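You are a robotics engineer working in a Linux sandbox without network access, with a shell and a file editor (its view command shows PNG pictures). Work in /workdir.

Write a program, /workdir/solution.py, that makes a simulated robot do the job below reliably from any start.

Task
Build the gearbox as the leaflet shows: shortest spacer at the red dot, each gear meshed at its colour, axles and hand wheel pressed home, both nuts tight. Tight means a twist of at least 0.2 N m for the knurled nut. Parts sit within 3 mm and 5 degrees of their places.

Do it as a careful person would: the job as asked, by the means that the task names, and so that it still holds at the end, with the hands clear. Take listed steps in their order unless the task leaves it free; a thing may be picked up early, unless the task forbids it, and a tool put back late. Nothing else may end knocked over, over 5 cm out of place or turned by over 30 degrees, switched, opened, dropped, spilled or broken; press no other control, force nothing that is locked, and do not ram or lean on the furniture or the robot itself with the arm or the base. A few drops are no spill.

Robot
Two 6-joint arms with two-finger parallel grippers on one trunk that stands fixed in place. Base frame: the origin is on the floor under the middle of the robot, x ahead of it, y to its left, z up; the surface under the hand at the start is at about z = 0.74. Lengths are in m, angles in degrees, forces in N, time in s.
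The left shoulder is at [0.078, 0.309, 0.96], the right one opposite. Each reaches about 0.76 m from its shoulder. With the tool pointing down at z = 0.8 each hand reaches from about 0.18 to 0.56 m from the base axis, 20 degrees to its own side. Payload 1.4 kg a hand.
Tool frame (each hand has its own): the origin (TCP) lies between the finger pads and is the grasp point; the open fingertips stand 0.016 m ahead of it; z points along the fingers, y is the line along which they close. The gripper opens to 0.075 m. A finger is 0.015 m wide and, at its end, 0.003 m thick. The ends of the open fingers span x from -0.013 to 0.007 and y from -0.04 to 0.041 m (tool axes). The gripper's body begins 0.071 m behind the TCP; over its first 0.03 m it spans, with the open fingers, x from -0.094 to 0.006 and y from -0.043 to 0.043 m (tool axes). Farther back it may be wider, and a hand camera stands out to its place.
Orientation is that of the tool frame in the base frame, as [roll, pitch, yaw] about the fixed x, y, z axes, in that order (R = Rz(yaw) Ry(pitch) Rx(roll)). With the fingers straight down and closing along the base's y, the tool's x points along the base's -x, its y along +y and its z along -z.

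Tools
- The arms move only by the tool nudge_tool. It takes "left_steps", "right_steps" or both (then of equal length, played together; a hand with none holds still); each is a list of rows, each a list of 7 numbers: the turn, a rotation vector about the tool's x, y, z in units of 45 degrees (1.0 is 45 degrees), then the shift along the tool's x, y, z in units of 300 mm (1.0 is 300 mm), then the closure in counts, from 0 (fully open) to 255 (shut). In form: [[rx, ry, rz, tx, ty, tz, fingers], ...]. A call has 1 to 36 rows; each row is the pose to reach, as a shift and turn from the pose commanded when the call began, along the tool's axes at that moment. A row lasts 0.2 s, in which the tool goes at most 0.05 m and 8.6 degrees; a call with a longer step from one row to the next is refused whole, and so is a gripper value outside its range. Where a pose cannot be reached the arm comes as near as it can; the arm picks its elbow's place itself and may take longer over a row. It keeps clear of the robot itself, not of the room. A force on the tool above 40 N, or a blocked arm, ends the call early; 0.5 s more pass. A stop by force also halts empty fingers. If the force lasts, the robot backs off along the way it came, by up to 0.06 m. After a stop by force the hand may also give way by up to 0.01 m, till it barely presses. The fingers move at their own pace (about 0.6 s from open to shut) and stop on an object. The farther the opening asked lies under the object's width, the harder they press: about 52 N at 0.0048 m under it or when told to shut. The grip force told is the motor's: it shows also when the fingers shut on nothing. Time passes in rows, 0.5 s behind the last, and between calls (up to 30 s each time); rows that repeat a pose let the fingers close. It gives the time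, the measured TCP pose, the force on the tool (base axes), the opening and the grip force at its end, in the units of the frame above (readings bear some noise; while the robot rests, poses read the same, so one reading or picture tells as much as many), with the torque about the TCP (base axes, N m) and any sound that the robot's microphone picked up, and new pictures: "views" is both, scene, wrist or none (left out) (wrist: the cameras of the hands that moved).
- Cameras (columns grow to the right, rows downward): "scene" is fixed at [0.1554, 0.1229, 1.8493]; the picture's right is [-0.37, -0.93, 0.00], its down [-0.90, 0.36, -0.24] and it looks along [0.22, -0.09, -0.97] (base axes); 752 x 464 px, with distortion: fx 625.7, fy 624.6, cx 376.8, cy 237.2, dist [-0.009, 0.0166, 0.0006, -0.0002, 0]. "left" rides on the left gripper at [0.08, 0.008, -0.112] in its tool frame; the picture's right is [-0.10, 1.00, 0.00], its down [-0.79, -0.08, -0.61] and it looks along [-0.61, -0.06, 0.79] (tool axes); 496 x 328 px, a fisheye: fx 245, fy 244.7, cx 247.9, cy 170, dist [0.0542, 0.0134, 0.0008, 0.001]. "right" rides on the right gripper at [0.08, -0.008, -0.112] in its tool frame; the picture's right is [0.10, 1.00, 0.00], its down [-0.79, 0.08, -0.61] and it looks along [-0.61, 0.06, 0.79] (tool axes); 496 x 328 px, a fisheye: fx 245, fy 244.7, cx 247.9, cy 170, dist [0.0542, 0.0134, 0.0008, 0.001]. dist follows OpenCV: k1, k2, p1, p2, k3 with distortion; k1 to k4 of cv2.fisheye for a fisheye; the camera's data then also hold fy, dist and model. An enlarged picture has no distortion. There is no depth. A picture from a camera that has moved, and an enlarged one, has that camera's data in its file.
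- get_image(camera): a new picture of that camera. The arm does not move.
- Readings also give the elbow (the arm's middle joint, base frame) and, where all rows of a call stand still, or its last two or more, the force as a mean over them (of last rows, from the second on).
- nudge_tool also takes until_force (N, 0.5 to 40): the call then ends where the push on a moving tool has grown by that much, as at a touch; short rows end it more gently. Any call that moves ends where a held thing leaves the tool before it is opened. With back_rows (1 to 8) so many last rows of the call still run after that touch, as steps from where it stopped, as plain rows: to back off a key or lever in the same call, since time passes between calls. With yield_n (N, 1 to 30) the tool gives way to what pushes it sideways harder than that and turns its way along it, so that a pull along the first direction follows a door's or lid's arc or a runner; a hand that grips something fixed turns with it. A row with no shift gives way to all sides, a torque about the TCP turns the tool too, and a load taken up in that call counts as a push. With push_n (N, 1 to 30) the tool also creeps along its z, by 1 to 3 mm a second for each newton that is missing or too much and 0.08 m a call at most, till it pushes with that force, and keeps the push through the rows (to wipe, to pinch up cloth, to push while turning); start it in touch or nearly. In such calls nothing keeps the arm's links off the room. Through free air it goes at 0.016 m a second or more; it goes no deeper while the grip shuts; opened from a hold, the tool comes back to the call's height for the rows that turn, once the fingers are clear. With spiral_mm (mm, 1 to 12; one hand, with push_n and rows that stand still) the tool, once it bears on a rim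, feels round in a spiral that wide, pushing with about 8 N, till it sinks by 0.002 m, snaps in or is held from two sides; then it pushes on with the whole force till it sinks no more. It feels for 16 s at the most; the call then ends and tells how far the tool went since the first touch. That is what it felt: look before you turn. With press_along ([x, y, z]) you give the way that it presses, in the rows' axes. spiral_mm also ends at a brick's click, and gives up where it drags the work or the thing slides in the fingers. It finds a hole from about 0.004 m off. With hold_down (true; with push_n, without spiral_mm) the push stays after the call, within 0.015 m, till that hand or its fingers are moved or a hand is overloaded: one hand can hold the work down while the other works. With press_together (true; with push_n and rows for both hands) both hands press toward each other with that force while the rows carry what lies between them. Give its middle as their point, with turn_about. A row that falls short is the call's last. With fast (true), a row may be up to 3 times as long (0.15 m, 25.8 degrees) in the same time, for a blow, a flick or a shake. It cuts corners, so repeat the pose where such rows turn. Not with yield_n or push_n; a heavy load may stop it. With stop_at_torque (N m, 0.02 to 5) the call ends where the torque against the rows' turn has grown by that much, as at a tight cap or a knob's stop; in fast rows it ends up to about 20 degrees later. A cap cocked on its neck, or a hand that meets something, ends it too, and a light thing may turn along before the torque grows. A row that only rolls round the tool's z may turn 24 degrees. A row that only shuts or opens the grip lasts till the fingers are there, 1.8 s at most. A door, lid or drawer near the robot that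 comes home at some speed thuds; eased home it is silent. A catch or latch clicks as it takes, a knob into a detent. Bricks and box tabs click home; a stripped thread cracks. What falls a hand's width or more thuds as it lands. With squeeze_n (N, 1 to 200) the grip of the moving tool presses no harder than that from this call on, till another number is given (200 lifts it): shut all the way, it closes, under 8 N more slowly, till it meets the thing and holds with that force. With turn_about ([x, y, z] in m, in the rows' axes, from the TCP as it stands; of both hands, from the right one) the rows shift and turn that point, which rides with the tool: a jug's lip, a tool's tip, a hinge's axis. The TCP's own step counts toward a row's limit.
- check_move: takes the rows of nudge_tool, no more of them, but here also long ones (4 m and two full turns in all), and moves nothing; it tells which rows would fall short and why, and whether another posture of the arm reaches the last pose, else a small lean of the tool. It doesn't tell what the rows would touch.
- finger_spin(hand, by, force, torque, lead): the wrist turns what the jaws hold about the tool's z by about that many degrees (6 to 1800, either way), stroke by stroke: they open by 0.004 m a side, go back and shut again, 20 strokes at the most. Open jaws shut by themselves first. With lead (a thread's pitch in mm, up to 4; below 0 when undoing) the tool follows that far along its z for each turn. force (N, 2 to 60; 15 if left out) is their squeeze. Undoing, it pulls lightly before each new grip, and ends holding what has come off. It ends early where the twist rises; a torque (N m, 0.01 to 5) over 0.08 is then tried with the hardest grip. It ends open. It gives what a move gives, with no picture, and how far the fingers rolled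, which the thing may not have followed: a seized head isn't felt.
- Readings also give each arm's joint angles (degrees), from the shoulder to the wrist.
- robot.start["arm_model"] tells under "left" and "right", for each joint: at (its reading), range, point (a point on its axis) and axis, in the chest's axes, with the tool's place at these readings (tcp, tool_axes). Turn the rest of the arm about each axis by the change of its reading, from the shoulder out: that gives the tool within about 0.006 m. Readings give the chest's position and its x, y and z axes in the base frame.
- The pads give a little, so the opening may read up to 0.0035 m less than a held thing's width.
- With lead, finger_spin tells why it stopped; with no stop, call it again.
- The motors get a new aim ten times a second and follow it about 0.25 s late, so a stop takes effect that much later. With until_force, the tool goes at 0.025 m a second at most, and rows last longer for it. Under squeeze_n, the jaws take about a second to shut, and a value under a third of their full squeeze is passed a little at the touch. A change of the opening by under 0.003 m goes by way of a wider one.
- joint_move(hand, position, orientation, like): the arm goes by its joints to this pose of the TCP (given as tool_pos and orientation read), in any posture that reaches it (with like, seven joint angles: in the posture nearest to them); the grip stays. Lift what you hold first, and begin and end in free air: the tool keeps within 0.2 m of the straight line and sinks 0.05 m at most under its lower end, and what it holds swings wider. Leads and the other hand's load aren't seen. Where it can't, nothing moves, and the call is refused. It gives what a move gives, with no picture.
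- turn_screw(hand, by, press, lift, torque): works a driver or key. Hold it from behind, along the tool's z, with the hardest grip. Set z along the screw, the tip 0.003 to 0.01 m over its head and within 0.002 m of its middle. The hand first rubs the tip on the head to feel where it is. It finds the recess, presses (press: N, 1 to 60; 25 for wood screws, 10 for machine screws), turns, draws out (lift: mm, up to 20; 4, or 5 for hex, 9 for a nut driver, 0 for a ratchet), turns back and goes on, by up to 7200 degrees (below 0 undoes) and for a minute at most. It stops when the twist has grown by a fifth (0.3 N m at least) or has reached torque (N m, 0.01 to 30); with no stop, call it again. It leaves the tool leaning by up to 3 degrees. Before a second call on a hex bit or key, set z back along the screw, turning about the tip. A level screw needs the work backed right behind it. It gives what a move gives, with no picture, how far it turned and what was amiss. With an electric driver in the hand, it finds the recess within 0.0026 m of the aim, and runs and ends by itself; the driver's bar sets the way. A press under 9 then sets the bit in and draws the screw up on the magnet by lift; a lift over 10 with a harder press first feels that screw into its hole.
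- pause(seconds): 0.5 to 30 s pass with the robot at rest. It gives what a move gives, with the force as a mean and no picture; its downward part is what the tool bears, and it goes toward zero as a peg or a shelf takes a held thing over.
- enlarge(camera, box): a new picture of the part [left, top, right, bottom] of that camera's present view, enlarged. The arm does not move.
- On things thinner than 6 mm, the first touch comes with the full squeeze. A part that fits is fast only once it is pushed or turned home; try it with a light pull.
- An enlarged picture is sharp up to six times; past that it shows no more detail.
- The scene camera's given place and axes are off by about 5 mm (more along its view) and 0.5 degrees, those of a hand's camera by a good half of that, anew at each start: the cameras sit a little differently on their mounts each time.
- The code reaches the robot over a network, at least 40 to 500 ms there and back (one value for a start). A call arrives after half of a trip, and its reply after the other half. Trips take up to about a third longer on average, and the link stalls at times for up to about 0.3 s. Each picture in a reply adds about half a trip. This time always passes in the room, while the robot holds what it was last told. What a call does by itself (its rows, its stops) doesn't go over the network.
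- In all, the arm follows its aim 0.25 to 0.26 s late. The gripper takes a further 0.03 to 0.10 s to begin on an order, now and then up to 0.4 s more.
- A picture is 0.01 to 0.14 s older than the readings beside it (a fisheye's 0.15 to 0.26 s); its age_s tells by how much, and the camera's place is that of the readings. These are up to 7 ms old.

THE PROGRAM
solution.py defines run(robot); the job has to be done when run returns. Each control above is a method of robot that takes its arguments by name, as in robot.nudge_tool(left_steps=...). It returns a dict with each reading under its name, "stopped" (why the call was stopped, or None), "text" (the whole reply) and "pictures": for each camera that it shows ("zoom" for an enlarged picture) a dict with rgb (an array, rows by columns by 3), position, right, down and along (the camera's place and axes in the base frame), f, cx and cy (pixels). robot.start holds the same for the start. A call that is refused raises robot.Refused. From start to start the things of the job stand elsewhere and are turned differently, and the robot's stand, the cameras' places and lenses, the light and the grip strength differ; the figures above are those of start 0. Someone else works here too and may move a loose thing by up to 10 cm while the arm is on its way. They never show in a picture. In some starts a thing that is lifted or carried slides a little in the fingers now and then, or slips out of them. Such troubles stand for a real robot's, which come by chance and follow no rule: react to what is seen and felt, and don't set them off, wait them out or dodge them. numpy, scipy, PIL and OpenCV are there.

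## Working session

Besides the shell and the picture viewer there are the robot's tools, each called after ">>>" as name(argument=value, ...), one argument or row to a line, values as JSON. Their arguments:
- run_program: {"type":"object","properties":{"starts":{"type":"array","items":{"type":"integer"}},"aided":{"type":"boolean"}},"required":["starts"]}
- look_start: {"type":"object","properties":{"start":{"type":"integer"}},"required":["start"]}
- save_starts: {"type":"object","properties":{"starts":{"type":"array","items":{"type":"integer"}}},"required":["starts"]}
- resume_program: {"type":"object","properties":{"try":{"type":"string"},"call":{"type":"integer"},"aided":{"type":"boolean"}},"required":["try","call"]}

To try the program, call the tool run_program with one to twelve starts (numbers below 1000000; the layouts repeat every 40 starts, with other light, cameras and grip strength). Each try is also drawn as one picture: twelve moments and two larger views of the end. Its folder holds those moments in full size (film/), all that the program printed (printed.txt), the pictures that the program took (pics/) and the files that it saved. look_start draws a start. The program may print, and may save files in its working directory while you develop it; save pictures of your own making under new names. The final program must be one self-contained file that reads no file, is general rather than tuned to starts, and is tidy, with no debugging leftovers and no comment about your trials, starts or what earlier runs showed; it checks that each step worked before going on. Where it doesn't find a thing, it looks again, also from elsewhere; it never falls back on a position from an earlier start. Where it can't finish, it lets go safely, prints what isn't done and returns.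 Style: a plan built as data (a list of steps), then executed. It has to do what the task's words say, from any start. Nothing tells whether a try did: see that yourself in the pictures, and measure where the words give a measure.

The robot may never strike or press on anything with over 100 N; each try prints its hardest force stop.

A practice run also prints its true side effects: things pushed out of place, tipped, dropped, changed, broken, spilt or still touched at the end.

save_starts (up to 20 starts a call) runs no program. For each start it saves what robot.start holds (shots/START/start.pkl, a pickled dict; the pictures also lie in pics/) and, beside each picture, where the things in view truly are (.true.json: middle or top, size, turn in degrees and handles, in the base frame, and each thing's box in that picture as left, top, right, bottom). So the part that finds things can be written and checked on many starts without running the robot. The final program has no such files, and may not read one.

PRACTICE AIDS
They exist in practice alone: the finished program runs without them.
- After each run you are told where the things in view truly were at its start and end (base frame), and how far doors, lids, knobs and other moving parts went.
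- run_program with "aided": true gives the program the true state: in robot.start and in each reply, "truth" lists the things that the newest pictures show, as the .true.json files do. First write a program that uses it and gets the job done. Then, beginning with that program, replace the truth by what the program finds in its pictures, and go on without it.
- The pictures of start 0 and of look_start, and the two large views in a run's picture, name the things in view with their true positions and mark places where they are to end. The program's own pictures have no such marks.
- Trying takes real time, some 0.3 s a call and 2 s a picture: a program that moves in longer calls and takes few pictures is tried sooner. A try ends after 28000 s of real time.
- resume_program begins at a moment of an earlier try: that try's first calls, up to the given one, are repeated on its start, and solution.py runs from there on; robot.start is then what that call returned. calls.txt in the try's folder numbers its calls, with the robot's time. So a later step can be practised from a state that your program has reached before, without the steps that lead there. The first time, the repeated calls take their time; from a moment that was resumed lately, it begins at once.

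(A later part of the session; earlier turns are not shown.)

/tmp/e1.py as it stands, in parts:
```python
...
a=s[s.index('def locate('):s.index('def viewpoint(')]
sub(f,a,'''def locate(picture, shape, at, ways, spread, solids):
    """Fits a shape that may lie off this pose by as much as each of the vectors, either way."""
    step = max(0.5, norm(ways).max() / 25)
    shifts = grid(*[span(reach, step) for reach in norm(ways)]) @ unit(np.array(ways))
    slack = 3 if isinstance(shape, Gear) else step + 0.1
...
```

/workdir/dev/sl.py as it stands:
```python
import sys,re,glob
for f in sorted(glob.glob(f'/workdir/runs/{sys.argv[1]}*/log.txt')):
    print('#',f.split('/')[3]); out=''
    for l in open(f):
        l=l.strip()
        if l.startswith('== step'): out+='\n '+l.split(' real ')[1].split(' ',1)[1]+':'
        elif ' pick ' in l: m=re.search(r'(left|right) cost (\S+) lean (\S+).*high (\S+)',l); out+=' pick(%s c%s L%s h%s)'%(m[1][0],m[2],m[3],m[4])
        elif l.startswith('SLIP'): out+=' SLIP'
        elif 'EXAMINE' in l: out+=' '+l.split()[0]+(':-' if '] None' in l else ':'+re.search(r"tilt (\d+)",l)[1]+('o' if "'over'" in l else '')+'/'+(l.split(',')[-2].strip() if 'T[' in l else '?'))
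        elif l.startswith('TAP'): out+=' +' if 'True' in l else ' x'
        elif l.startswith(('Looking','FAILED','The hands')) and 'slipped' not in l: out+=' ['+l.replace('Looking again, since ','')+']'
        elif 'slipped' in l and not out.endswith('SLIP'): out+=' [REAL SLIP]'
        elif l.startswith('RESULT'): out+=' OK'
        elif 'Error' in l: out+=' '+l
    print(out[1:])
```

```bash
cd /workdir; export OMP_NUM_THREADS=1; python3 dev/fake.py 026_start3
```

```text
026_start3 98 18 36s
axle 27 l 20; axle 54 l 25; axle 81 l 25; axle 110 l 30; 12 mm  135 l 20; 24 mm  160 l 25; 36 mm  185 l 30; 48 mm  210 l 35; red ge 235 l 50; blue g 260 r 45; green  286 l 30; orange 310 r 30; pillar 337 l 20; pillar 363 r 35; bridge 386 l 40; nut 494 l 50; nut 604 r 45; hand w 630 r 30; 85s
```

>>> run_program(
  starts=[120,121,122,123,124,125,127,129,131,133,135,137],
  aided=true,
)

```text
start 120: the program ran to its end; ended at 721 s after 339 calls; force stops 0; side effects: none; picture: runs/032_start120/film.png
truly, at the start (base frame, m): gearbox base middle [0.424, 0.061, 0.792], turned 174.0 degrees; shortest spacer middle [0.383, 0.295, 0.75], turned 178.0 degrees; red gearbox gear middle [0.346, -0.237, 0.755], turned -90.0 degrees; short spacer middle [0.314, 0.5, 0.752], turned 44.0 degrees; blue gearbox gear middle [0.377, -0.406, 0.751], turned 102.0 degrees; long spacer middle [0.41, 0.215, 0.762], turned -141.0 degrees; green gearbox gear middle [0.346, -0.157, 0.755], turned -90.0 degrees; longest spacer middle [0.454, 0.383, 0.768], turned 7.0 degrees; orange gearbox gear middle [0.421, -0.232, 0.761], turned -90.0 degrees; gearbox pillar middle [0.62, -0.204, 0.771], turned 31.0 degrees; gearbox pillar middle [0.565, -0.028, 0.771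], turned -160.0 degrees; gearbox bridge middle [0.329, 0.322, 0.759], turned -92.0 degrees; steel axle middle [0.487, 0.396, 0.788], turned -92.0 degrees; steel axle middle [0.485, 0.342, 0.788], turned -92.0 degrees; steel axle middle [0.483, 0.287, 0.788], turned -92.0 degrees; steel axle middle [0.481, 0.232, 0.788], turned -92.0 degrees
truly, at the end (base frame, m): gearbox base middle [0.424, 0.061, 0.792], turned 174.0 degrees; shortest spacer middle [0.383, 0.295, 0.75], turned 178.0 degrees; red gearbox gear middle [0.346, -0.237, 0.755], turned -90.0 degrees; short spacer middle [0.314, 0.5, 0.752], turned 44.0 degrees; blue gearbox gear middle [0.377, -0.406, 0.751], turned 102.0 degrees; long spacer middle [0.41, 0.215, 0.762], turned -141.0 degrees; green gearbox gear middle [0.346, -0.157, 0.755], turned -90.0 degrees; longest spacer middle [0.454, 0.383, 0.768], turned 7.0 degrees; orange gearbox gear middle [0.421, -0.232, 0.761], turned -90.0 degrees; gearbox pillar middle [0.531, 0.049, 0.793], turned 40.0 degrees; gearbox pillar middle [0.316, 0.074, 0.793], turned 90.0 degrees; gearbox bridge middle [0.423, 0.061, 0.827], turned 174.0 degrees; steel axle middle [0.487, 0.396, 0.788], turned -92.0 degrees; steel axle middle [0.485, 0.342, 0.788], turned -92.0 degrees; steel axle middle [0.483, 0.287, 0.788], turned -92.0 degrees; steel axle middle [0.481, 0.232, 0.788], turned -92.0 degrees

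start 121: the program ran to its end; ended at 804 s after 305 calls; force stops 0; side effects: none; picture: runs/032_start121/film.png
truly, at the start (base frame, m): gearbox base middle [0.428, 0.036, 0.792], turned 117.0 degrees; shortest spacer middle [0.394, 0.28, 0.75], turned 90.0 degrees; red gearbox gear middle [0.298, -0.289, 0.755], turned -88.0 degrees; short spacer middle [0.463, 0.49, 0.752], turned -158.0 degrees; blue gearbox gear middle [0.371, -0.317, 0.755], turned -90.0 degrees; long spacer middle [0.339, 0.238, 0.762], turned 135.0 degrees; green gearbox gear middle [0.296, -0.157, 0.755], turned -90.0 degrees; longest spacer middle [0.344, 0.357, 0.768], turned -10.0 degrees; orange gearbox gear middle [0.371, -0.232, 0.761], turned -90.0 degrees; gearbox pillar middle [0.457, -0.453, 0.771], turned 140.0 degrees; gearbox pillar middle [0.381, -0.413, 0.771], turned -153.0 degrees; gearbox bridge middle [0.294, 0.322, 0.759], turned -89.0 degrees; steel axle middle [0.448, 0.405, 0.788], turned -89.0 degrees; steel axle middle [0.449, 0.35, 0.788], turned -89.0 degrees; steel axle middle [0.45, 0.295, 0.788], turned -89.0 degrees; steel axle middle [0.451, 0.24, 0.788], turned -89.0 degrees
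truly, at the end (base frame, m): gearbox base middle [0.428, 0.036, 0.792], turned 117.0 degrees; shortest spacer middle [0.394, 0.28, 0.75], turned 90.0 degrees; red gearbox gear middle [0.298, -0.289, 0.755], turned -88.0 degrees; short spacer middle [0.463, 0.49, 0.752], turned -158.0 degrees; blue gearbox gear middle [0.371, -0.317, 0.755], turned -90.0 degrees; long spacer middle [0.339, 0.238, 0.762], turned 135.0 degrees; green gearbox gear middle [0.296, -0.157, 0.755], turned -90.0 degrees; longest spacer middle [0.344, 0.357, 0.768], turned -10.0 degrees; orange gearbox gear middle [0.371, -0.232, 0.761], turned -90.0 degrees; gearbox pillar middle [0.457, -0.453, 0.771], turned 140.0 degrees; gearbox pillar middle [0.381, -0.413, 0.771], turned -153.0 degrees; gearbox bridge middle [0.294, 0.322, 0.759], turned -89.0 degrees; steel axle middle [0.437, 0.018, 0.79], turned -139.0 degrees; steel axle middle [0.419, 0.054, 0.79], turned -139.0 degrees; steel axle middle [0.456, -0.018, 0.79], turned -129.0 degrees; steel axle middle [0.552, 0.002, 0.744], turned -19.0 degrees

start 122: the program ran to its end; ended at 753 s after 322 calls; force stops 0; side effects: none; picture: runs/032_start122/film.png
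truly, at the start (base frame, m): gearbox base middle [0.4, 0.042, 0.792], turned 117.0 degrees; shortest spacer middle [0.429, 0.305, 0.75], turned -95.0 degrees; red gearbox gear middle [0.346, -0.237, 0.755], turned -90.0 degrees; short spacer middle [0.409, 0.452, 0.756], turned 141.0 degrees; blue gearbox gear middle [0.376, -0.403, 0.751], turned 171.0 degrees; long spacer middle [0.39, 0.277, 0.762], turned 30.0 degrees; green gearbox gear middle [0.346, -0.157, 0.755], turned -90.0 degrees; longest spacer middle [0.475, 0.356, 0.768], turned -10.0 degrees; orange gearbox gear middle [0.454, -0.298, 0.761], turned 51.0 degrees; gearbox pillar middle [0.293, -0.427, 0.771], turned 140.0 degrees; gearbox pillar middle [0.55, 0.024, 0.771], turned 122.0 degrees; gearbox bridge middle [0.347, 0.343, 0.759], turned -95.0 degrees; steel axle middle [0.508, 0.409, 0.788], turned -95.0 degrees; steel axle middle [0.503, 0.354, 0.788], turned -95.0 degrees; steel axle middle [0.498, 0.299, 0.788], turned -95.0 degrees; steel axle middle [0.493, 0.244, 0.788], turned -95.0 degrees
truly, at the end (base frame, m): gearbox base middle [0.4, 0.042, 0.792], turned 117.0 degrees; shortest spacer middle [0.429, 0.305, 0.75], turned -95.0 degrees; red gearbox gear middle [0.346, -0.237, 0.755], turned -90.0 degrees; short spacer middle [0.409, 0.452, 0.756], turned 141.0 degrees; blue gearbox gear middle [0.376, -0.403, 0.751], turned 171.0 degrees; long spacer middle [0.39, 0.277, 0.762], turned 30.0 degrees; green gearbox gear middle [0.346, -0.157, 0.755], turned -90.0 degrees; longest spacer middle [0.475, 0.356, 0.768], turned -10.0 degrees; orange gearbox gear middle [0.454, -0.298, 0.761], turned 51.0 degrees; gearbox pillar middle [0.45, -0.054, 0.793], turned -48.0 degrees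; gearbox pillar middle [0.351, 0.138, 0.793], turned 99.0 degrees; gearbox bridge middle [0.4, 0.042, 0.827], turned 117.0 degrees; steel axle middle [0.508, 0.409, 0.788], turned -95.0 degrees; steel axle middle [0.503, 0.354, 0.788], turned -95.0 degrees; steel axle middle [0.498, 0.299, 0.788], turned -95.0 degrees; steel axle middle [0.493, 0.244, 0.788], turned -95.0 degrees

start 123: the program ran to its end; ended at 600 s after 280 calls; force stops 0; side effects: none; picture: runs/032_start123/film.png
truly, at the start (base frame, m): gearbox base middle [0.543, 0.043, 0.792], turned -91.0 degrees; shortest spacer middle [0.487, 0.302, 0.75], turned -123.0 degrees; red gearbox gear middle [0.409, -0.256, 0.755], turned -87.0 degrees; short spacer middle [0.532, 0.404, 0.756], turned -158.0 degrees; blue gearbox gear middle [0.52, -0.342, 0.755], turned -174.0 degrees; long spacer middle [0.575, 0.195, 0.758], turned 94.0 degrees; green gearbox gear middle [0.429, -0.046, 0.751], turned 112.0 degrees; longest spacer middle [0.508, 0.373, 0.768], turned -160.0 degrees; orange gearbox gear middle [0.519, -0.262, 0.761], turned 18.0 degrees; gearbox pillar middle [0.37, 0.054, 0.771], turned 106.0 degrees; gearbox pillar middle [0.559, -0.194, 0.775], turned -157.0 degrees; gearbox bridge middle [0.435, 0.359, 0.759], turned -87.0 degrees; steel axle middle [0.585, 0.448, 0.788], turned -87.0 degrees; steel axle middle [0.588, 0.393, 0.788], turned -87.0 degrees; steel axle middle [0.592, 0.338, 0.788], turned -87.0 degrees; steel axle middle [0.595, 0.283, 0.788], turned -87.0 degrees
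truly, at the end (base frame, m): gearbox base middle [0.543, 0.043, 0.792], turned -91.0 degrees; shortest spacer middle [0.487, 0.303, 0.75], turned -123.0 degrees; red gearbox gear middle [0.409, -0.256, 0.755], turned -87.0 degrees; short spacer middle [0.531, 0.406, 0.756], turned -158.0 degrees; blue gearbox gear middle [0.52, -0.342, 0.755], turned -174.0 degrees; long spacer middle [0.612, 0.193, 0.746], turned 1.0 degrees; green gearbox gear middle [0.429, -0.046, 0.751], turned 112.0 degrees; longest spacer middle [0.507, 0.375, 0.768], turned -160.0 degrees; orange gearbox gear middle [0.519, -0.262, 0.761], turned 18.0 degrees; gearbox pillar middle [0.37, 0.054, 0.771], turned 106.0 degrees; gearbox pillar middle [0.559, -0.194, 0.775], turned -157.0 degrees; gearbox bridge middle [0.435, 0.36, 0.759], turned -86.0 degrees; steel axle middle [0.543, 0.023, 0.79], turned -126.0 degrees; steel axle middle [0.543, -0.017, 0.79], turned 138.0 degrees; steel axle middle [0.545, 0.103, 0.79], turned -106.0 degrees; steel axle middle [0.544, 0.063, 0.79], turned -106.0 degrees

start 124: the program ran to its end; ended at 726 s after 281 calls; force stops 0; side effects: none; picture: runs/032_start124/film.png
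truly, at the start (base frame, m): gearbox base middle [0.488, 0.106, 0.792], turned -87.0 degrees; shortest spacer middle [0.495, 0.373, 0.75], turned -35.0 degrees; red gearbox gear middle [0.401, -0.212, 0.755], turned 87.0 degrees; short spacer middle [0.493, 0.508, 0.756], turned -87.0 degrees; blue gearbox gear middle [0.487, -0.285, 0.755], turned -88.0 degrees; long spacer middle [0.432, 0.343, 0.762], turned -64.0 degrees; green gearbox gear middle [0.406, -0.128, 0.755], turned -88.0 degrees; longest spacer middle [0.426, 0.424, 0.768], turned -162.0 degrees; orange gearbox gear middle [0.514, -0.185, 0.761], turned 117.0 degrees; gearbox pillar middle [0.371, 0.014, 0.771], turned 114.0 degrees; gearbox pillar middle [0.403, -0.31, 0.775], turned 104.0 degrees; gearbox bridge middle [0.376, 0.404, 0.759], turned -87.0 degrees; steel axle middle [0.527, 0.492, 0.788], turned -87.0 degrees; steel axle middle [0.53, 0.438, 0.788], turned -87.0 degrees; steel axle middle [0.533, 0.383, 0.788], turned -87.0 degrees; steel axle middle [0.535, 0.328, 0.788], turned -87.0 degrees
truly, at the end (base frame, m): gearbox base middle [0.488, 0.106, 0.792], turned -87.0 degrees; shortest spacer middle [0.495, 0.373, 0.75], turned -35.0 degrees; red gearbox gear middle [0.401, -0.212, 0.755], turned 87.0 degrees; short spacer middle [0.493, 0.508, 0.756], turned -87.0 degrees; blue gearbox gear middle [0.488, -0.285, 0.755], turned -88.0 degrees; long spacer middle [0.432, 0.343, 0.762], turned -64.0 degrees; green gearbox gear middle [0.406, -0.128, 0.755], turned -88.0 degrees; longest spacer middle [0.426, 0.424, 0.768], turned -162.0 degrees; orange gearbox gear middle [0.514, -0.184, 0.761], turned 117.0 degrees; gearbox pillar middle [0.371, 0.014, 0.771], turned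 114.0 degrees; gearbox pillar middle [0.494, -0.002, 0.793], turned 134.0 degrees; gearbox bridge middle [0.376, 0.404, 0.759], turned -87.0 degrees; steel axle middle [0.527, 0.492, 0.788], turned -87.0 degrees; steel axle middle [0.53, 0.438, 0.788], turned -87.0 degrees; steel axle middle [0.533, 0.383, 0.788], turned -87.0 degrees; steel axle middle [0.535, 0.328, 0.788], turned -87.0 degrees

start 125: the program ran to its end; ended at 477 s after 233 calls; force stops 0; side effects: none; picture: runs/032_start125/film.png
truly, at the start (base frame, m): gearbox base middle [0.522, 0.154, 0.792], turned -2.0 degrees; shortest spacer middle [0.52, 0.346, 0.75], turned -91.0 degrees; red gearbox gear middle [0.446, -0.187, 0.755], turned -90.0 degrees; short spacer middle [0.552, 0.431, 0.756], turned 24.0 degrees; blue gearbox gear middle [0.47, -0.278, 0.755], turned 121.0 degrees; long spacer middle [0.502, 0.293, 0.762], turned -169.0 degrees; green gearbox gear middle [0.446, -0.107, 0.755], turned -90.0 degrees; longest spacer middle [0.551, 0.365, 0.768], turned 164.0 degrees; orange gearbox gear middle [0.521, -0.182, 0.761], turned -90.0 degrees; gearbox pillar middle [0.594, -0.135, 0.775], turned -141.0 degrees; gearbox pillar middle [0.708, -0.274, 0.771], turned -142.0 degrees; gearbox bridge middle [0.435, 0.378, 0.759], turned -91.0 degrees; steel axle middle [0.592, 0.455, 0.788], turned -91.0 degrees; steel axle middle [0.591, 0.4, 0.788], turned -91.0 degrees; steel axle middle [0.59, 0.345, 0.788], turned -91.0 degrees; steel axle middle [0.589, 0.29, 0.788], turned -91.0 degrees
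truly, at the end (base frame, m): gearbox base middle [0.522, 0.154, 0.792], turned -2.0 degrees; shortest spacer middle [0.462, 0.156, 0.768], turned -161.0 degrees; red gearbox gear middle [0.461, 0.156, 0.785], turned -33.0 degrees; short spacer middle [0.552, 0.431, 0.756], turned 24.0 degrees; blue gearbox gear middle [0.47, -0.278, 0.755], turned 121.0 degrees; long spacer middle [0.502, 0.293, 0.762], turned -169.0 degrees; green gearbox gear middle [0.446, -0.107, 0.755], turned -90.0 degrees; longest spacer middle [0.551, 0.365, 0.768], turned 164.0 degrees; orange gearbox gear middle [0.521, -0.182, 0.761], turned -90.0 degrees; gearbox pillar middle [0.594, -0.135, 0.775], turned -141.0 degrees; gearbox pillar middle [0.708, -0.274, 0.771], turned -142.0 degrees; gearbox bridge middle [0.435, 0.378, 0.759], turned -91.0 degrees; steel axle middle [0.592, 0.455, 0.788], turned -91.0 degrees; steel axle middle [0.591, 0.4, 0.788], turned -91.0 degrees; steel axle middle [0.59, 0.345, 0.788], turned -91.0 degrees; steel axle middle [0.461, 0.156, 0.79], turned -111.0 degrees

start 127: the program ran to its end; ended at 917 s after 407 calls; force stops 0; side effects: none; picture: runs/032_start127/film.png
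truly, at the start (base frame, m): gearbox base middle [0.424, 0.113, 0.792], turned 21.0 degrees; shortest spacer middle [0.485, 0.364, 0.75], turned -88.0 degrees; red gearbox gear middle [0.396, -0.137, 0.755], turned -90.0 degrees; short spacer middle [0.441, 0.471, 0.756], turned 91.0 degrees; blue gearbox gear middle [0.449, -0.309, 0.751], turned 112.0 degrees; long spacer middle [0.525, 0.334, 0.762], turned -21.0 degrees; green gearbox gear middle [0.396, -0.057, 0.755], turned -90.0 degrees; longest spacer middle [0.453, 0.403, 0.768], turned -38.0 degrees; orange gearbox gear middle [0.471, -0.132, 0.761], turned -90.0 degrees; gearbox pillar middle [0.586, 0.04, 0.771], turned 36.0 degrees; gearbox pillar middle [0.311, -0.092, 0.771], turned -48.0 degrees; gearbox bridge middle [0.399, 0.391, 0.759], turned -88.0 degrees; steel axle middle [0.552, 0.475, 0.788], turned -88.0 degrees; steel axle middle [0.553, 0.42, 0.788], turned -88.0 degrees; steel axle middle [0.555, 0.365, 0.788], turned -88.0 degrees; steel axle middle [0.556, 0.31, 0.788], turned -88.0 degrees
truly, at the end (base frame, m): gearbox base middle [0.451, 0.187, 0.792], turned -21.0 degrees; shortest spacer middle [0.487, 0.367, 0.75], turned -89.0 degrees; red gearbox gear middle [0.396, -0.137, 0.755], turned -90.0 degrees; short spacer middle [0.443, 0.474, 0.756], turned 90.0 degrees; blue gearbox gear middle [0.449, -0.309, 0.751], turned 112.0 degrees; long spacer middle [0.526, 0.336, 0.762], turned -21.0 degrees; green gearbox gear middle [0.396, -0.057, 0.755], turned -90.0 degrees; longest spacer middle [0.454, 0.405, 0.768], turned -39.0 degrees; orange gearbox gear middle [0.471, -0.132, 0.761], turned -90.0 degrees; gearbox pillar middle [0.64, 0.176, 0.75], turned 15.0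 degrees; gearbox pillar middle [0.351, 0.227, 0.793], turned -148.0 degrees; gearbox bridge middle [0.451, 0.187, 0.815], turned -21.0 degrees; steel axle middle [0.555, 0.478, 0.788], turned -89.0 degrees; steel axle middle [0.556, 0.423, 0.788], turned -89.0 degrees; steel axle middle [0.557, 0.368, 0.788], turned -89.0 degrees; steel axle middle [0.558, 0.313, 0.788], turned -89.0 degrees

start 129: the program ran to its end; ended at 933 s after 385 calls; force stops 0; side effects: none; picture: runs/032_start129/film.png
truly, at the start (base frame, m): gearbox base middle [0.504, 0.106, 0.792], turned -87.0 degrees; shortest spacer middle [0.5, 0.356, 0.75], turned -116.0 degrees; red gearbox gear middle [0.405, -0.19, 0.755], turned -94.0 degrees; short spacer middle [0.541, 0.547, 0.752], turned -67.0 degrees; blue gearbox gear middle [0.475, -0.275, 0.755], turned -94.0 degrees; long spacer middle [0.437, 0.308, 0.762], turned 180.0 degrees; green gearbox gear middle [0.374, 0.042, 0.751], turned 24.0 degrees; longest spacer middle [0.486, 0.408, 0.768], turned -90.0 degrees; orange gearbox gear middle [0.508, -0.191, 0.761], turned -146.0 degrees; gearbox pillar middle [0.582, 0.15, 0.771], turned 11.0 degrees; gearbox pillar middle [0.584, -0.169, 0.775], turned -78.0 degrees; gearbox bridge middle [0.401, 0.383, 0.759], turned -90.0 degrees; steel axle middle [0.556, 0.463, 0.788], turned -90.0 degrees; steel axle middle [0.556, 0.408, 0.788], turned -90.0 degrees; steel axle middle [0.556, 0.353, 0.788], turned -90.0 degrees; steel axle middle [0.556, 0.298, 0.788], turned -90.0 degrees
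truly, at the end (base frame, m): gearbox base middle [0.504, 0.106, 0.792], turned -87.0 degrees; shortest spacer middle [0.5, 0.356, 0.75], turned -116.0 degrees; red gearbox gear middle [0.405, -0.19, 0.755], turned -94.0 degrees; short spacer middle [0.541, 0.547, 0.752], turned -67.0 degrees; blue gearbox gear middle [0.475, -0.275, 0.755], turned -94.0 degrees; long spacer middle [0.437, 0.308, 0.762], turned 180.0 degrees; green gearbox gear middle [0.374, 0.042, 0.751], turned 24.0 degrees; longest spacer middle [0.486, 0.408, 0.768], turned -90.0 degrees; orange gearbox gear middle [0.508, -0.191, 0.761], turned -146.0 degrees; gearbox pillar middle [0.582, 0.15, 0.771], turned 11.0 degrees; gearbox pillar middle [0.584, -0.169, 0.775], turned -78.0 degrees; gearbox bridge middle [0.401, 0.383, 0.759], turned -90.0 degrees; steel axle middle [0.501, 0.167, 0.79], turned -130.0 degrees; steel axle middle [0.503, 0.127, 0.79], turned -120.0 degrees; steel axle middle [0.507, 0.046, 0.79], turned -129.0 degrees; steel axle middle [0.505, 0.086, 0.79], turned -123.0 degrees

start 131: the program ran to its end; ended at 656 s after 313 calls; force stops 0; side effects: none; picture: runs/032_start131/film.png
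truly, at the start (base frame, m): gearbox base middle [0.484, 0.079, 0.792], turned 12.0 degrees; shortest spacer middle [0.428, 0.297, 0.75], turned -102.0 degrees; red gearbox gear middle [0.395, -0.277, 0.755], turned -90.0 degrees; short spacer middle [0.448, 0.447, 0.756], turned 37.0 degrees; blue gearbox gear middle [0.47, -0.357, 0.755], turned -90.0 degrees; long spacer middle [0.467, 0.268, 0.762], turned 157.0 degrees; green gearbox gear middle [0.4, -0.062, 0.751], turned 175.0 degrees; longest spacer middle [0.431, 0.356, 0.768], turned 141.0 degrees; orange gearbox gear middle [0.47, -0.272, 0.761], turned -90.0 degrees; gearbox pillar middle [0.601, -0.061, 0.771], turned -127.0 degrees; gearbox pillar middle [0.368, -0.204, 0.775], turned 61.0 degrees; gearbox bridge middle [0.38, 0.369, 0.759], turned -98.0 degrees; steel axle middle [0.544, 0.428, 0.788], turned -98.0 degrees; steel axle middle [0.536, 0.373, 0.788], turned -98.0 degrees; steel axle middle [0.529, 0.319, 0.788], turned -98.0 degrees; steel axle middle [0.522, 0.264, 0.788], turned -98.0 degrees
truly, at the end (base frame, m): gearbox base middle [0.484, 0.079, 0.792], turned 12.0 degrees; shortest spacer middle [0.428, 0.297, 0.75], turned -102.0 degrees; red gearbox gear middle [0.395, -0.277, 0.755], turned -90.0 degrees; short spacer middle [0.448, 0.447, 0.756], turned 37.0 degrees; blue gearbox gear middle [0.47, -0.357, 0.755], turned -90.0 degrees; long spacer middle [0.467, 0.268, 0.762], turned 157.0 degrees; green gearbox gear middle [0.4, -0.062, 0.751], turned 175.0 degrees; longest spacer middle [0.544, 0.091, 0.786], turned -47.0 degrees; orange gearbox gear middle [0.545, 0.09, 0.827], turned -70.0 degrees; gearbox pillar middle [0.601, -0.061, 0.771], turned -127.0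 degrees; gearbox pillar middle [0.368, -0.204, 0.775], turned 61.0 degrees; gearbox bridge middle [0.38, 0.369, 0.759], turned -98.0 degrees; steel axle middle [0.544, 0.428, 0.788], turned -98.0 degrees; steel axle middle [0.529, 0.319, 0.788], turned -98.0 degrees; steel axle middle [0.522, 0.264, 0.788], turned -98.0 degrees; knurled nut middle [0.46, -0.186, 0.75], turned -180.0 degrees

start 133: the program ran to its end; ended at 776 s after 368 calls; force stops 0; side effects: none; picture: runs/032_start133/film.png
truly, at the start (base frame, m): gearbox base middle [0.423, 0.133, 0.792], turned 167.0 degrees; shortest spacer middle [0.476, 0.39, 0.75], turned -24.0 degrees; red gearbox gear middle [0.373, -0.135, 0.755], turned -7.0 degrees; short spacer middle [0.443, 0.597, 0.752], turned -139.0 degrees; blue gearbox gear middle [0.463, -0.209, 0.755], turned -89.0 degrees; long spacer middle [0.502, 0.32, 0.762], turned 51.0 degrees; green gearbox gear middle [0.386, -0.049, 0.755], turned -89.0 degrees; longest spacer middle [0.507, 0.447, 0.768], turned -112.0 degrees; orange gearbox gear middle [0.462, -0.124, 0.761], turned -89.0 degrees; gearbox pillar middle [0.505, 0.26, 0.771], turned -177.0 degrees; gearbox pillar middle [0.658, -0.286, 0.771], turned 130.0 degrees; gearbox bridge middle [0.393, 0.439, 0.759], turned -92.0 degrees; steel axle middle [0.551, 0.513, 0.788], turned -92.0 degrees; steel axle middle [0.549, 0.458, 0.788], turned -92.0 degrees; steel axle middle [0.546, 0.403, 0.788], turned -92.0 degrees; steel axle middle [0.544, 0.348, 0.788], turned -92.0 degrees
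truly, at the end (base frame, m): gearbox base middle [0.423, 0.133, 0.792], turned 167.0 degrees; shortest spacer middle [0.476, 0.39, 0.75], turned -24.0 degrees; red gearbox gear middle [0.373, -0.135, 0.755], turned -7.0 degrees; short spacer middle [0.443, 0.597, 0.752], turned -139.0 degrees; blue gearbox gear middle [0.463, -0.209, 0.755], turned -89.0 degrees; long spacer middle [0.502, 0.32, 0.762], turned 51.0 degrees; green gearbox gear middle [0.386, -0.049, 0.755], turned -89.0 degrees; longest spacer middle [0.507, 0.447, 0.768], turned -112.0 degrees; orange gearbox gear middle [0.462, -0.124, 0.761], turned -89.0 degrees; gearbox pillar middle [0.528, 0.109, 0.793], turned 172.0 degrees; gearbox pillar middle [0.318, 0.157, 0.793], turned -165.0 degrees; gearbox bridge middle [0.425, 0.133, 0.827], turned 168.0 degrees; steel axle middle [0.551, 0.513, 0.788], turned -92.0 degrees; steel axle middle [0.549, 0.458, 0.788], turned -92.0 degrees; steel axle middle [0.546, 0.403, 0.788], turned -92.0 degrees; steel axle middle [0.544, 0.348, 0.788], turned -92.0 degrees

start 135: the program ran to its end; ended at 897 s after 305 calls; force stops 0; side effects: none; picture: runs/032_start135/film.png
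truly, at the start (base frame, m): gearbox base middle [0.488, 0.078, 0.792], turned -5.0 degrees; shortest spacer middle [0.481, 0.23, 0.75], turned -70.0 degrees; red gearbox gear middle [0.45, -0.28, 0.755], turned -58.0 degrees; short spacer middle [0.584, 0.46, 0.752], turned -43.0 degrees; blue gearbox gear middle [0.533, -0.393, 0.755], turned -95.0 degrees; long spacer middle [0.548, 0.193, 0.762], turned 7.0 degrees; green gearbox gear middle [0.467, -0.049, 0.751], turned 154.0 degrees; longest spacer middle [0.546, 0.337, 0.768], turned 146.0 degrees; orange gearbox gear middle [0.54, -0.308, 0.761], turned -95.0 degrees; gearbox pillar middle [0.524, -0.175, 0.771], turned 40.0 degrees; gearbox pillar middle [0.382, -0.353, 0.771], turned -168.0 degrees; gearbox bridge middle [0.436, 0.284, 0.759], turned -88.0 degrees; steel axle middle [0.588, 0.368, 0.788], turned -88.0 degrees; steel axle middle [0.59, 0.313, 0.788], turned -88.0 degrees; steel axle middle [0.592, 0.258, 0.788], turned -88.0 degrees; steel axle middle [0.593, 0.203, 0.788], turned -88.0 degrees
truly, at the end (base frame, m): gearbox base middle [0.488, 0.078, 0.792], turned -5.0 degrees; shortest spacer middle [0.481, 0.23, 0.75], turned -70.0 degrees; red gearbox gear middle [0.45, -0.28, 0.755], turned -58.0 degrees; short spacer middle [0.584, 0.46, 0.752], turned -43.0 degrees; blue gearbox gear middle [0.533, -0.393, 0.755], turned -95.0 degrees; long spacer middle [0.544, 0.182, 0.762], turned 9.0 degrees; green gearbox gear middle [0.467, -0.049, 0.751], turned 154.0 degrees; longest spacer middle [0.546, 0.337, 0.768], turned 146.0 degrees; orange gearbox gear middle [0.54, -0.308, 0.761], turned -95.0 degrees; gearbox pillar middle [0.524, -0.175, 0.771], turned 40.0 degrees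; gearbox pillar middle [0.382, -0.353, 0.771], turned -168.0 degrees; gearbox bridge middle [0.436, 0.284, 0.759], turned -88.0 degrees; steel axle middle [0.468, 0.08, 0.79], turned -118.0 degrees; steel axle middle [0.566, 0.216, 0.748], turned 168.0 degrees; steel axle middle [0.508, 0.076, 0.79], turned -108.0 degrees; steel axle middle [0.428, 0.083, 0.79], turned -109.0 degrees

start 137: the program ran to its end; ended at 1488 s after 436 calls; force stops 0; side effects: none; picture: runs/032_start137/film.png
truly, at the start (base frame, m): gearbox base middle [0.482, 0.006, 0.792], turned -98.0 degrees; shortest spacer middle [0.536, 0.253, 0.75], turned -90.0 degrees; red gearbox gear middle [0.446, -0.287, 0.755], turned -90.0 degrees; short spacer middle [0.444, 0.462, 0.752], turned -149.0 degrees; blue gearbox gear middle [0.521, -0.367, 0.755], turned -90.0 degrees; long spacer middle [0.499, 0.182, 0.762], turned 29.0 degrees; green gearbox gear middle [0.446, -0.207, 0.755], turned -90.0 degrees; longest spacer middle [0.508, 0.342, 0.768], turned 7.0 degrees; orange gearbox gear middle [0.541, -0.289, 0.761], turned 1.0 degrees; gearbox pillar middle [0.383, -0.291, 0.771], turned 85.0 degrees; gearbox pillar middle [0.357, -0.246, 0.771], turned 175.0 degrees; gearbox bridge middle [0.451, 0.283, 0.759], turned -90.0 degrees; steel axle middle [0.606, 0.363, 0.788], turned -90.0 degrees; steel axle middle [0.606, 0.308, 0.788], turned -90.0 degrees; steel axle middle [0.606, 0.253, 0.788], turned -90.0 degrees; steel axle middle [0.606, 0.198, 0.788], turned -90.0 degrees
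truly, at the end (base frame, m): gearbox base middle [0.482, 0.006, 0.792], turned -98.0 degrees; shortest spacer middle [0.536, 0.253, 0.75], turned -90.0 degrees; red gearbox gear middle [0.446, -0.287, 0.755], turned -90.0 degrees; short spacer middle [0.444, 0.462, 0.752], turned -149.0 degrees; blue gearbox gear middle [0.521, -0.367, 0.755], turned -90.0 degrees; long spacer middle [0.499, 0.182, 0.762], turned 29.0 degrees; green gearbox gear middle [0.446, -0.207, 0.755], turned -90.0 degrees; longest spacer middle [0.475, -0.054, 0.786], turned -52.0 degrees; orange gearbox gear middle [0.381, -0.033, 0.757], turned -171.0 degrees; gearbox pillar middle [0.383, -0.291, 0.771], turned 85.0 degrees; gearbox pillar middle [0.357, -0.246, 0.771], turned 175.0 degrees; gearbox bridge middle [0.451, 0.283, 0.759], turned -90.0 degrees; steel axle middle [0.606, 0.363, 0.788], turned -90.0 degrees; steel axle middle [0.474, -0.054, 0.79], turned -130.0 degrees; steel axle middle [0.606, 0.253, 0.788], turned -90.0 degrees; steel axle middle [0.606, 0.198, 0.788], turned -90.0 degrees
```

```bash
cd /workdir; python3 dev/sl.py 032 | cut -c1-420; grep -l Traceback runs/032*/log.txt
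```

```text
# 032_start120
 pillar: pick(r c2.3 L35 h0) SLIP c161:89/90 pick(r c2.3 L35 h0) + OK
 pillar: pick(r c1.4 L-55 h0) SLIP c239:90/90 pick(r c1.5 L-55 h0) + OK
 bridge: pick(l c0.7 L5 h0) SLIP c317:0/0 pick(l c0.4 L5 h0) + OK
# 032_start121
 axle: pick(l c0.0 L20 h0) SLIP c148:90/90 pick(l c0.0 L20 h0) + OK
 axle: pick(l c0.0 L20 h0) + OK
 axle: pick(l c0.0 L20 h0) + OK
 axle: [no hand gets at the axle.] c261:90/90 [no hand gets at the axle.] c302:90/90 [FAILED 3 no hand gets at the axle]
# 032_start122
 pillar: pick(r c1.3 L0 h0) SLIP c147:0/0 pick(r c1.3 L0 h0) + OK
 pillar: pick(l c2.0 L30 h0) SLIP c224:90/90 pick(l c1.1 L-50 h0) + OK
 bridge: pick(l c0.6 L5 h0) SLIP c300:0/0 pick(l c0.6 L5 h0) + OK
# 032_start123
 axle: pick(l c0.0 L20 h0) SLIP c146:90/90 pick(l c0.0 L20 h0) + OK
 axle: pick(l c0.2 L25 h0) + OK
 axle: pick(l c0.3 L25 h0) + OK
 axle: pick(l c2.6 L-55 h5) + OK
# 032_start124
 nut: pick(l c2.9 L55 h4) SLIP c151:- c160:0/? pick(l c0.3 L0 h0) + OK
 pillar: [no hand gets at the pillar.] [no hand gets at the pillar.] c252:0/0 [FAILED 12 no hand gets at the pillar]
 pillar: pick(r c1.8 L25 h0) + OK
# 032_start125
 axle: pick(l c0.0 L20 h0) + OK
 12 mm spacer: pick(l c5.8 L20 h0) + OK
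 red gear: pick(r c2.3 L55 h0) SLIP c206:90/90 pick(r c4.1 L50 h0) + OK
# 032_start127
 pillar: pick(l c0.9 L0 h0) SLIP c152:90/90 pick(l c2.0 L-55 h2) + OK
 pillar: pick(l c2.2 L35 h0) SLIP c234:89/89 pick(l c3.1 L-55 h5) [the pillar is not where it was.] c275:91/89 pick(l c4.6 L-50 h5) [FAILED 13 the pillar is not where it was]
 bridge: pick(l c0.6 L0 h0) SLIP c329:25/25 pick(l c3.2 L-10 h8) + [the bridge is not to be seen at its seat.] [FAILED 14 the bridge is not to be seen at its seat]
# 032_start129
 axle: pick(l c0.0 L20 h0) SLIP c148:- c156:0/0 c164:91/0 c172:- c180:- pick(l c0.0 L20 h0) + OK
 axle: [no hand gets at the axle.] c245:- c253:0/0 pick(l c0.0 L20 h0) + OK
 axle: pick(l c0.0 L20 h0) + OK
 axle: [no hand gets at the axle.] c347:- c356:0/0 pick(l c0.0 L20 h0) + OK
# 032_start131
 axle: pick(l c0.1 L20 h0) + OK
 48 mm spacer: pick(l c3.5 L25 h0) SLIP c173:76/105 pick(l c7.2 L65 h0) + OK
 orange gear: pick(r c2.6 L40 h0) + OK
 hand wheel: pick(r c2.3 L50 h0) SLIP c276:1/? pick(l c1.0 L25 h0) x + OK
# 032_start133
 pillar: pick(l c1.7 L20 h0) SLIP c150:- c158:- c166:- pick(l c1.7 L20 h0) + OK
 pillar: pick(r c2.2 L35 h0) SLIP c242:0/0 pick(r c1.9 L25 h0) x x + OK
 bridge: pick(l c0.6 L5 h0) SLIP c345:0/0 pick(l c0.9 L15 h0) + OK
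# 032_start135
 axle: pick(l c0.2 L25 h0) SLIP c150:87/90 pick(l c0.2 L25 h0) + OK
 axle: pick(l c0.2 L25 h0) + OK
 axle: pick(l c0.2 L25 h0) + OK
 axle: [no hand gets at the axle.] c264:91/90 [no hand gets at the axle.] c303:90/90 [FAILED 3 no hand gets at the axle]
# 032_start137
 axle: pick(l c0.2 L20 h0) + OK
 48 mm spacer: pick(l c3.5 L25 h0) + OK
 orange gear: pick(r c3.7 L60 h4) SLIP c206:52o/128 pick(r c1.4 L-55 h0) c227:50o/129 pick(r c1.6 L-55 h0) c246:51o/129 pick(r c2.5 L-55 h5) [the orange gear is not where it was.] c290:50o/129 pick(l c1.8 L-55 h0) c315:52o/128 pick(l c1.3 L-55 h0) c340:51o/129 pick(l c1.3 L-55 h0) c363:51o/129 pick(l c1.2 L-55 h0) c386:51o/129 pick(l c1.3 L-55 h0) c409:51o/129 pick(l c1.3 L-55 h0) c434:51o/129 [FAILED 11 no hand can 
```

```bash
cd /workdir; sed -n '/c234 EXAM/,/FAILED 13/p' runs/032_start127/log.txt | cut -c1-150; grep EXAM runs/032_start{121,135,129,133}/log.txt | cut -c10-170; python3 - <<'E'
from PIL import Image
import numpy as np
ims=[Image.open(f'/workdir/runs/032_start{s}/ex{n}.jpg') for s,n in ((121,261),(135,264),(129,164),(127,234))]
Image.fromarray(np.vstack([np.array(i) for i in ims])).save('/tmp/a.png')
E
```

```text
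 c234 EXAMINE pillar [529.8 166.6 772.0] ('[529.8 168.6 771.8]', 'tilt 89', '') T[532, 175, 759, 784, 89, 90.0]
 c234 pick pillar [560.8 168.5] left cost 3.1 lean -55 yaws 20 90 drop 0 high 5
   v19 see_loose pillar 0.11 [6.0 1.3 -0.1] [-0.0 -0.2 -0.1]
Looking again, since the pillar is not where it was.
 c275 EXAMINE pillar [558.3 161.0 772.0] ('[560.1 159.7 770.8]', 'tilt 91', '') T[562, 167, 759, 784, 89, 60.0]
 c275 pick pillar [586.9 144.2] left cost 4.6 lean -50 yaws 350 90 drop 0 high 5
   v20 see_loose pillar 0.10 [8.0 0.3 0.3] [0.1 0.2 0.2]
FAILED 13 the pillar is not where it was
start121/log.txt: c148 EXAMINE axle [529.7 12.1 752.0] ('[539.4 10.5 744.2]', 'tilt 90', '') T[552, 2, 740, 748, 90, -19.0]
start121/log.txt: c261 EXAMINE axle [533.3 12.3 748.0] ('[539.3 9.8 744.3]', 'tilt 90', '') T[552, 2, 740, 748, 90, -19.0]
start121/log.txt: c302 EXAMINE axle [535.7 11.6 744.0] ('[539.4 9.3 744.2]', 'tilt 90', '') T[552, 2, 740, 748, 90, -19.0]
start135/log.txt: c150 EXAMINE axle [560.1 208.2 748.0] ('[562.1 213.8 749.9]', 'tilt 87', '') T[566, 216, 742, 754, 90, 168.0]
start135/log.txt: c264 EXAMINE axle [555.8 220.8 756.0] ('[562.6 214.6 748.4]', 'tilt 91', '') T[566, 216, 742, 754, 90, 168.0]
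start135/log.txt: c303 EXAMINE axle [550.2 226.7 764.0] ('[561.6 216.6 749.6]', 'tilt 90', '') T[566, 216, 742, 754, 90, 168.0]
start129/log.txt: c148 EXAMINE axle [592.8 309.0 752.0] None T[556, 299, 744, 832, 0, -103.0]
start129/log.txt: c156 EXAMINE axle [557.8 404.0 792.0] ('[556.3 404.4 788.0]', 'tilt 0', '') T[556, 408, 744, 832, 0, -90.0]
start129/log.txt: c164 EXAMINE axle [592.8 364.0 752.0] ('[596.8 390.6 741.0]', 'tilt 91', '') T[556, 408, 744, 832, 0, -90.0]
start129/log.txt: c172 EXAMINE axle [500.3 256.5 756.0] None T[556, 299, 744, 832, 0, -103.0]
start129/log.txt: c180 EXAMINE axle [587.8 404.0 756.0] None T[556, 408, 744, 832, 0, -90.0]
start129/log.txt: c245 EXAMINE axle [556.2 461.9 764.0] None T[556, 408, 744, 832, 0, -90.0]
start129/log.txt: c253 EXAMINE axle [561.2 299.4 788.0] ('[555.7 293.7 788.0]', 'tilt 0', '') T[556, 299, 744, 832, 0, -103.0]
start129/log.txt: c347 EXAMINE axle [384.0 502.1 752.0] None T[556, 353, 744, 832, 0, -90.0]
start129/log.txt: c356 EXAMINE axle [556.5 349.6 792.0] ('[555.6 350.4 788.4]', 'tilt 0', '') T[556, 353, 744, 832, 0, -90.0]
start133/log.txt: c150 EXAMINE pillar [503.7 246.9 776.0] None T[511, 252, 740, 802, 0, -178.0]
start133/log.txt: c158 EXAMINE pillar [476.2 264.4 804.0] None T[511, 252, 740, 802, 0, -178.0]
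start133/log.txt: c166 EXAMINE pillar [528.7 224.4 748.0] None T[511, 252, 740, 802, 0, -178.0]
start133/log.txt: c242 EXAMINE pillar [551.9 -36.2 776.0] ('[553.1 -35.7 775.0]', 'tilt 0', '') T[560, -31, 744, 806, 0, 161.0]
start133/log.txt: c345 EXAMINE bridge [409.3 371.4 756.0] ('[408.2 365.7 755.6]', 'tilt 0', '') T[412, 370, 752, 759, 0, -122.0]
```

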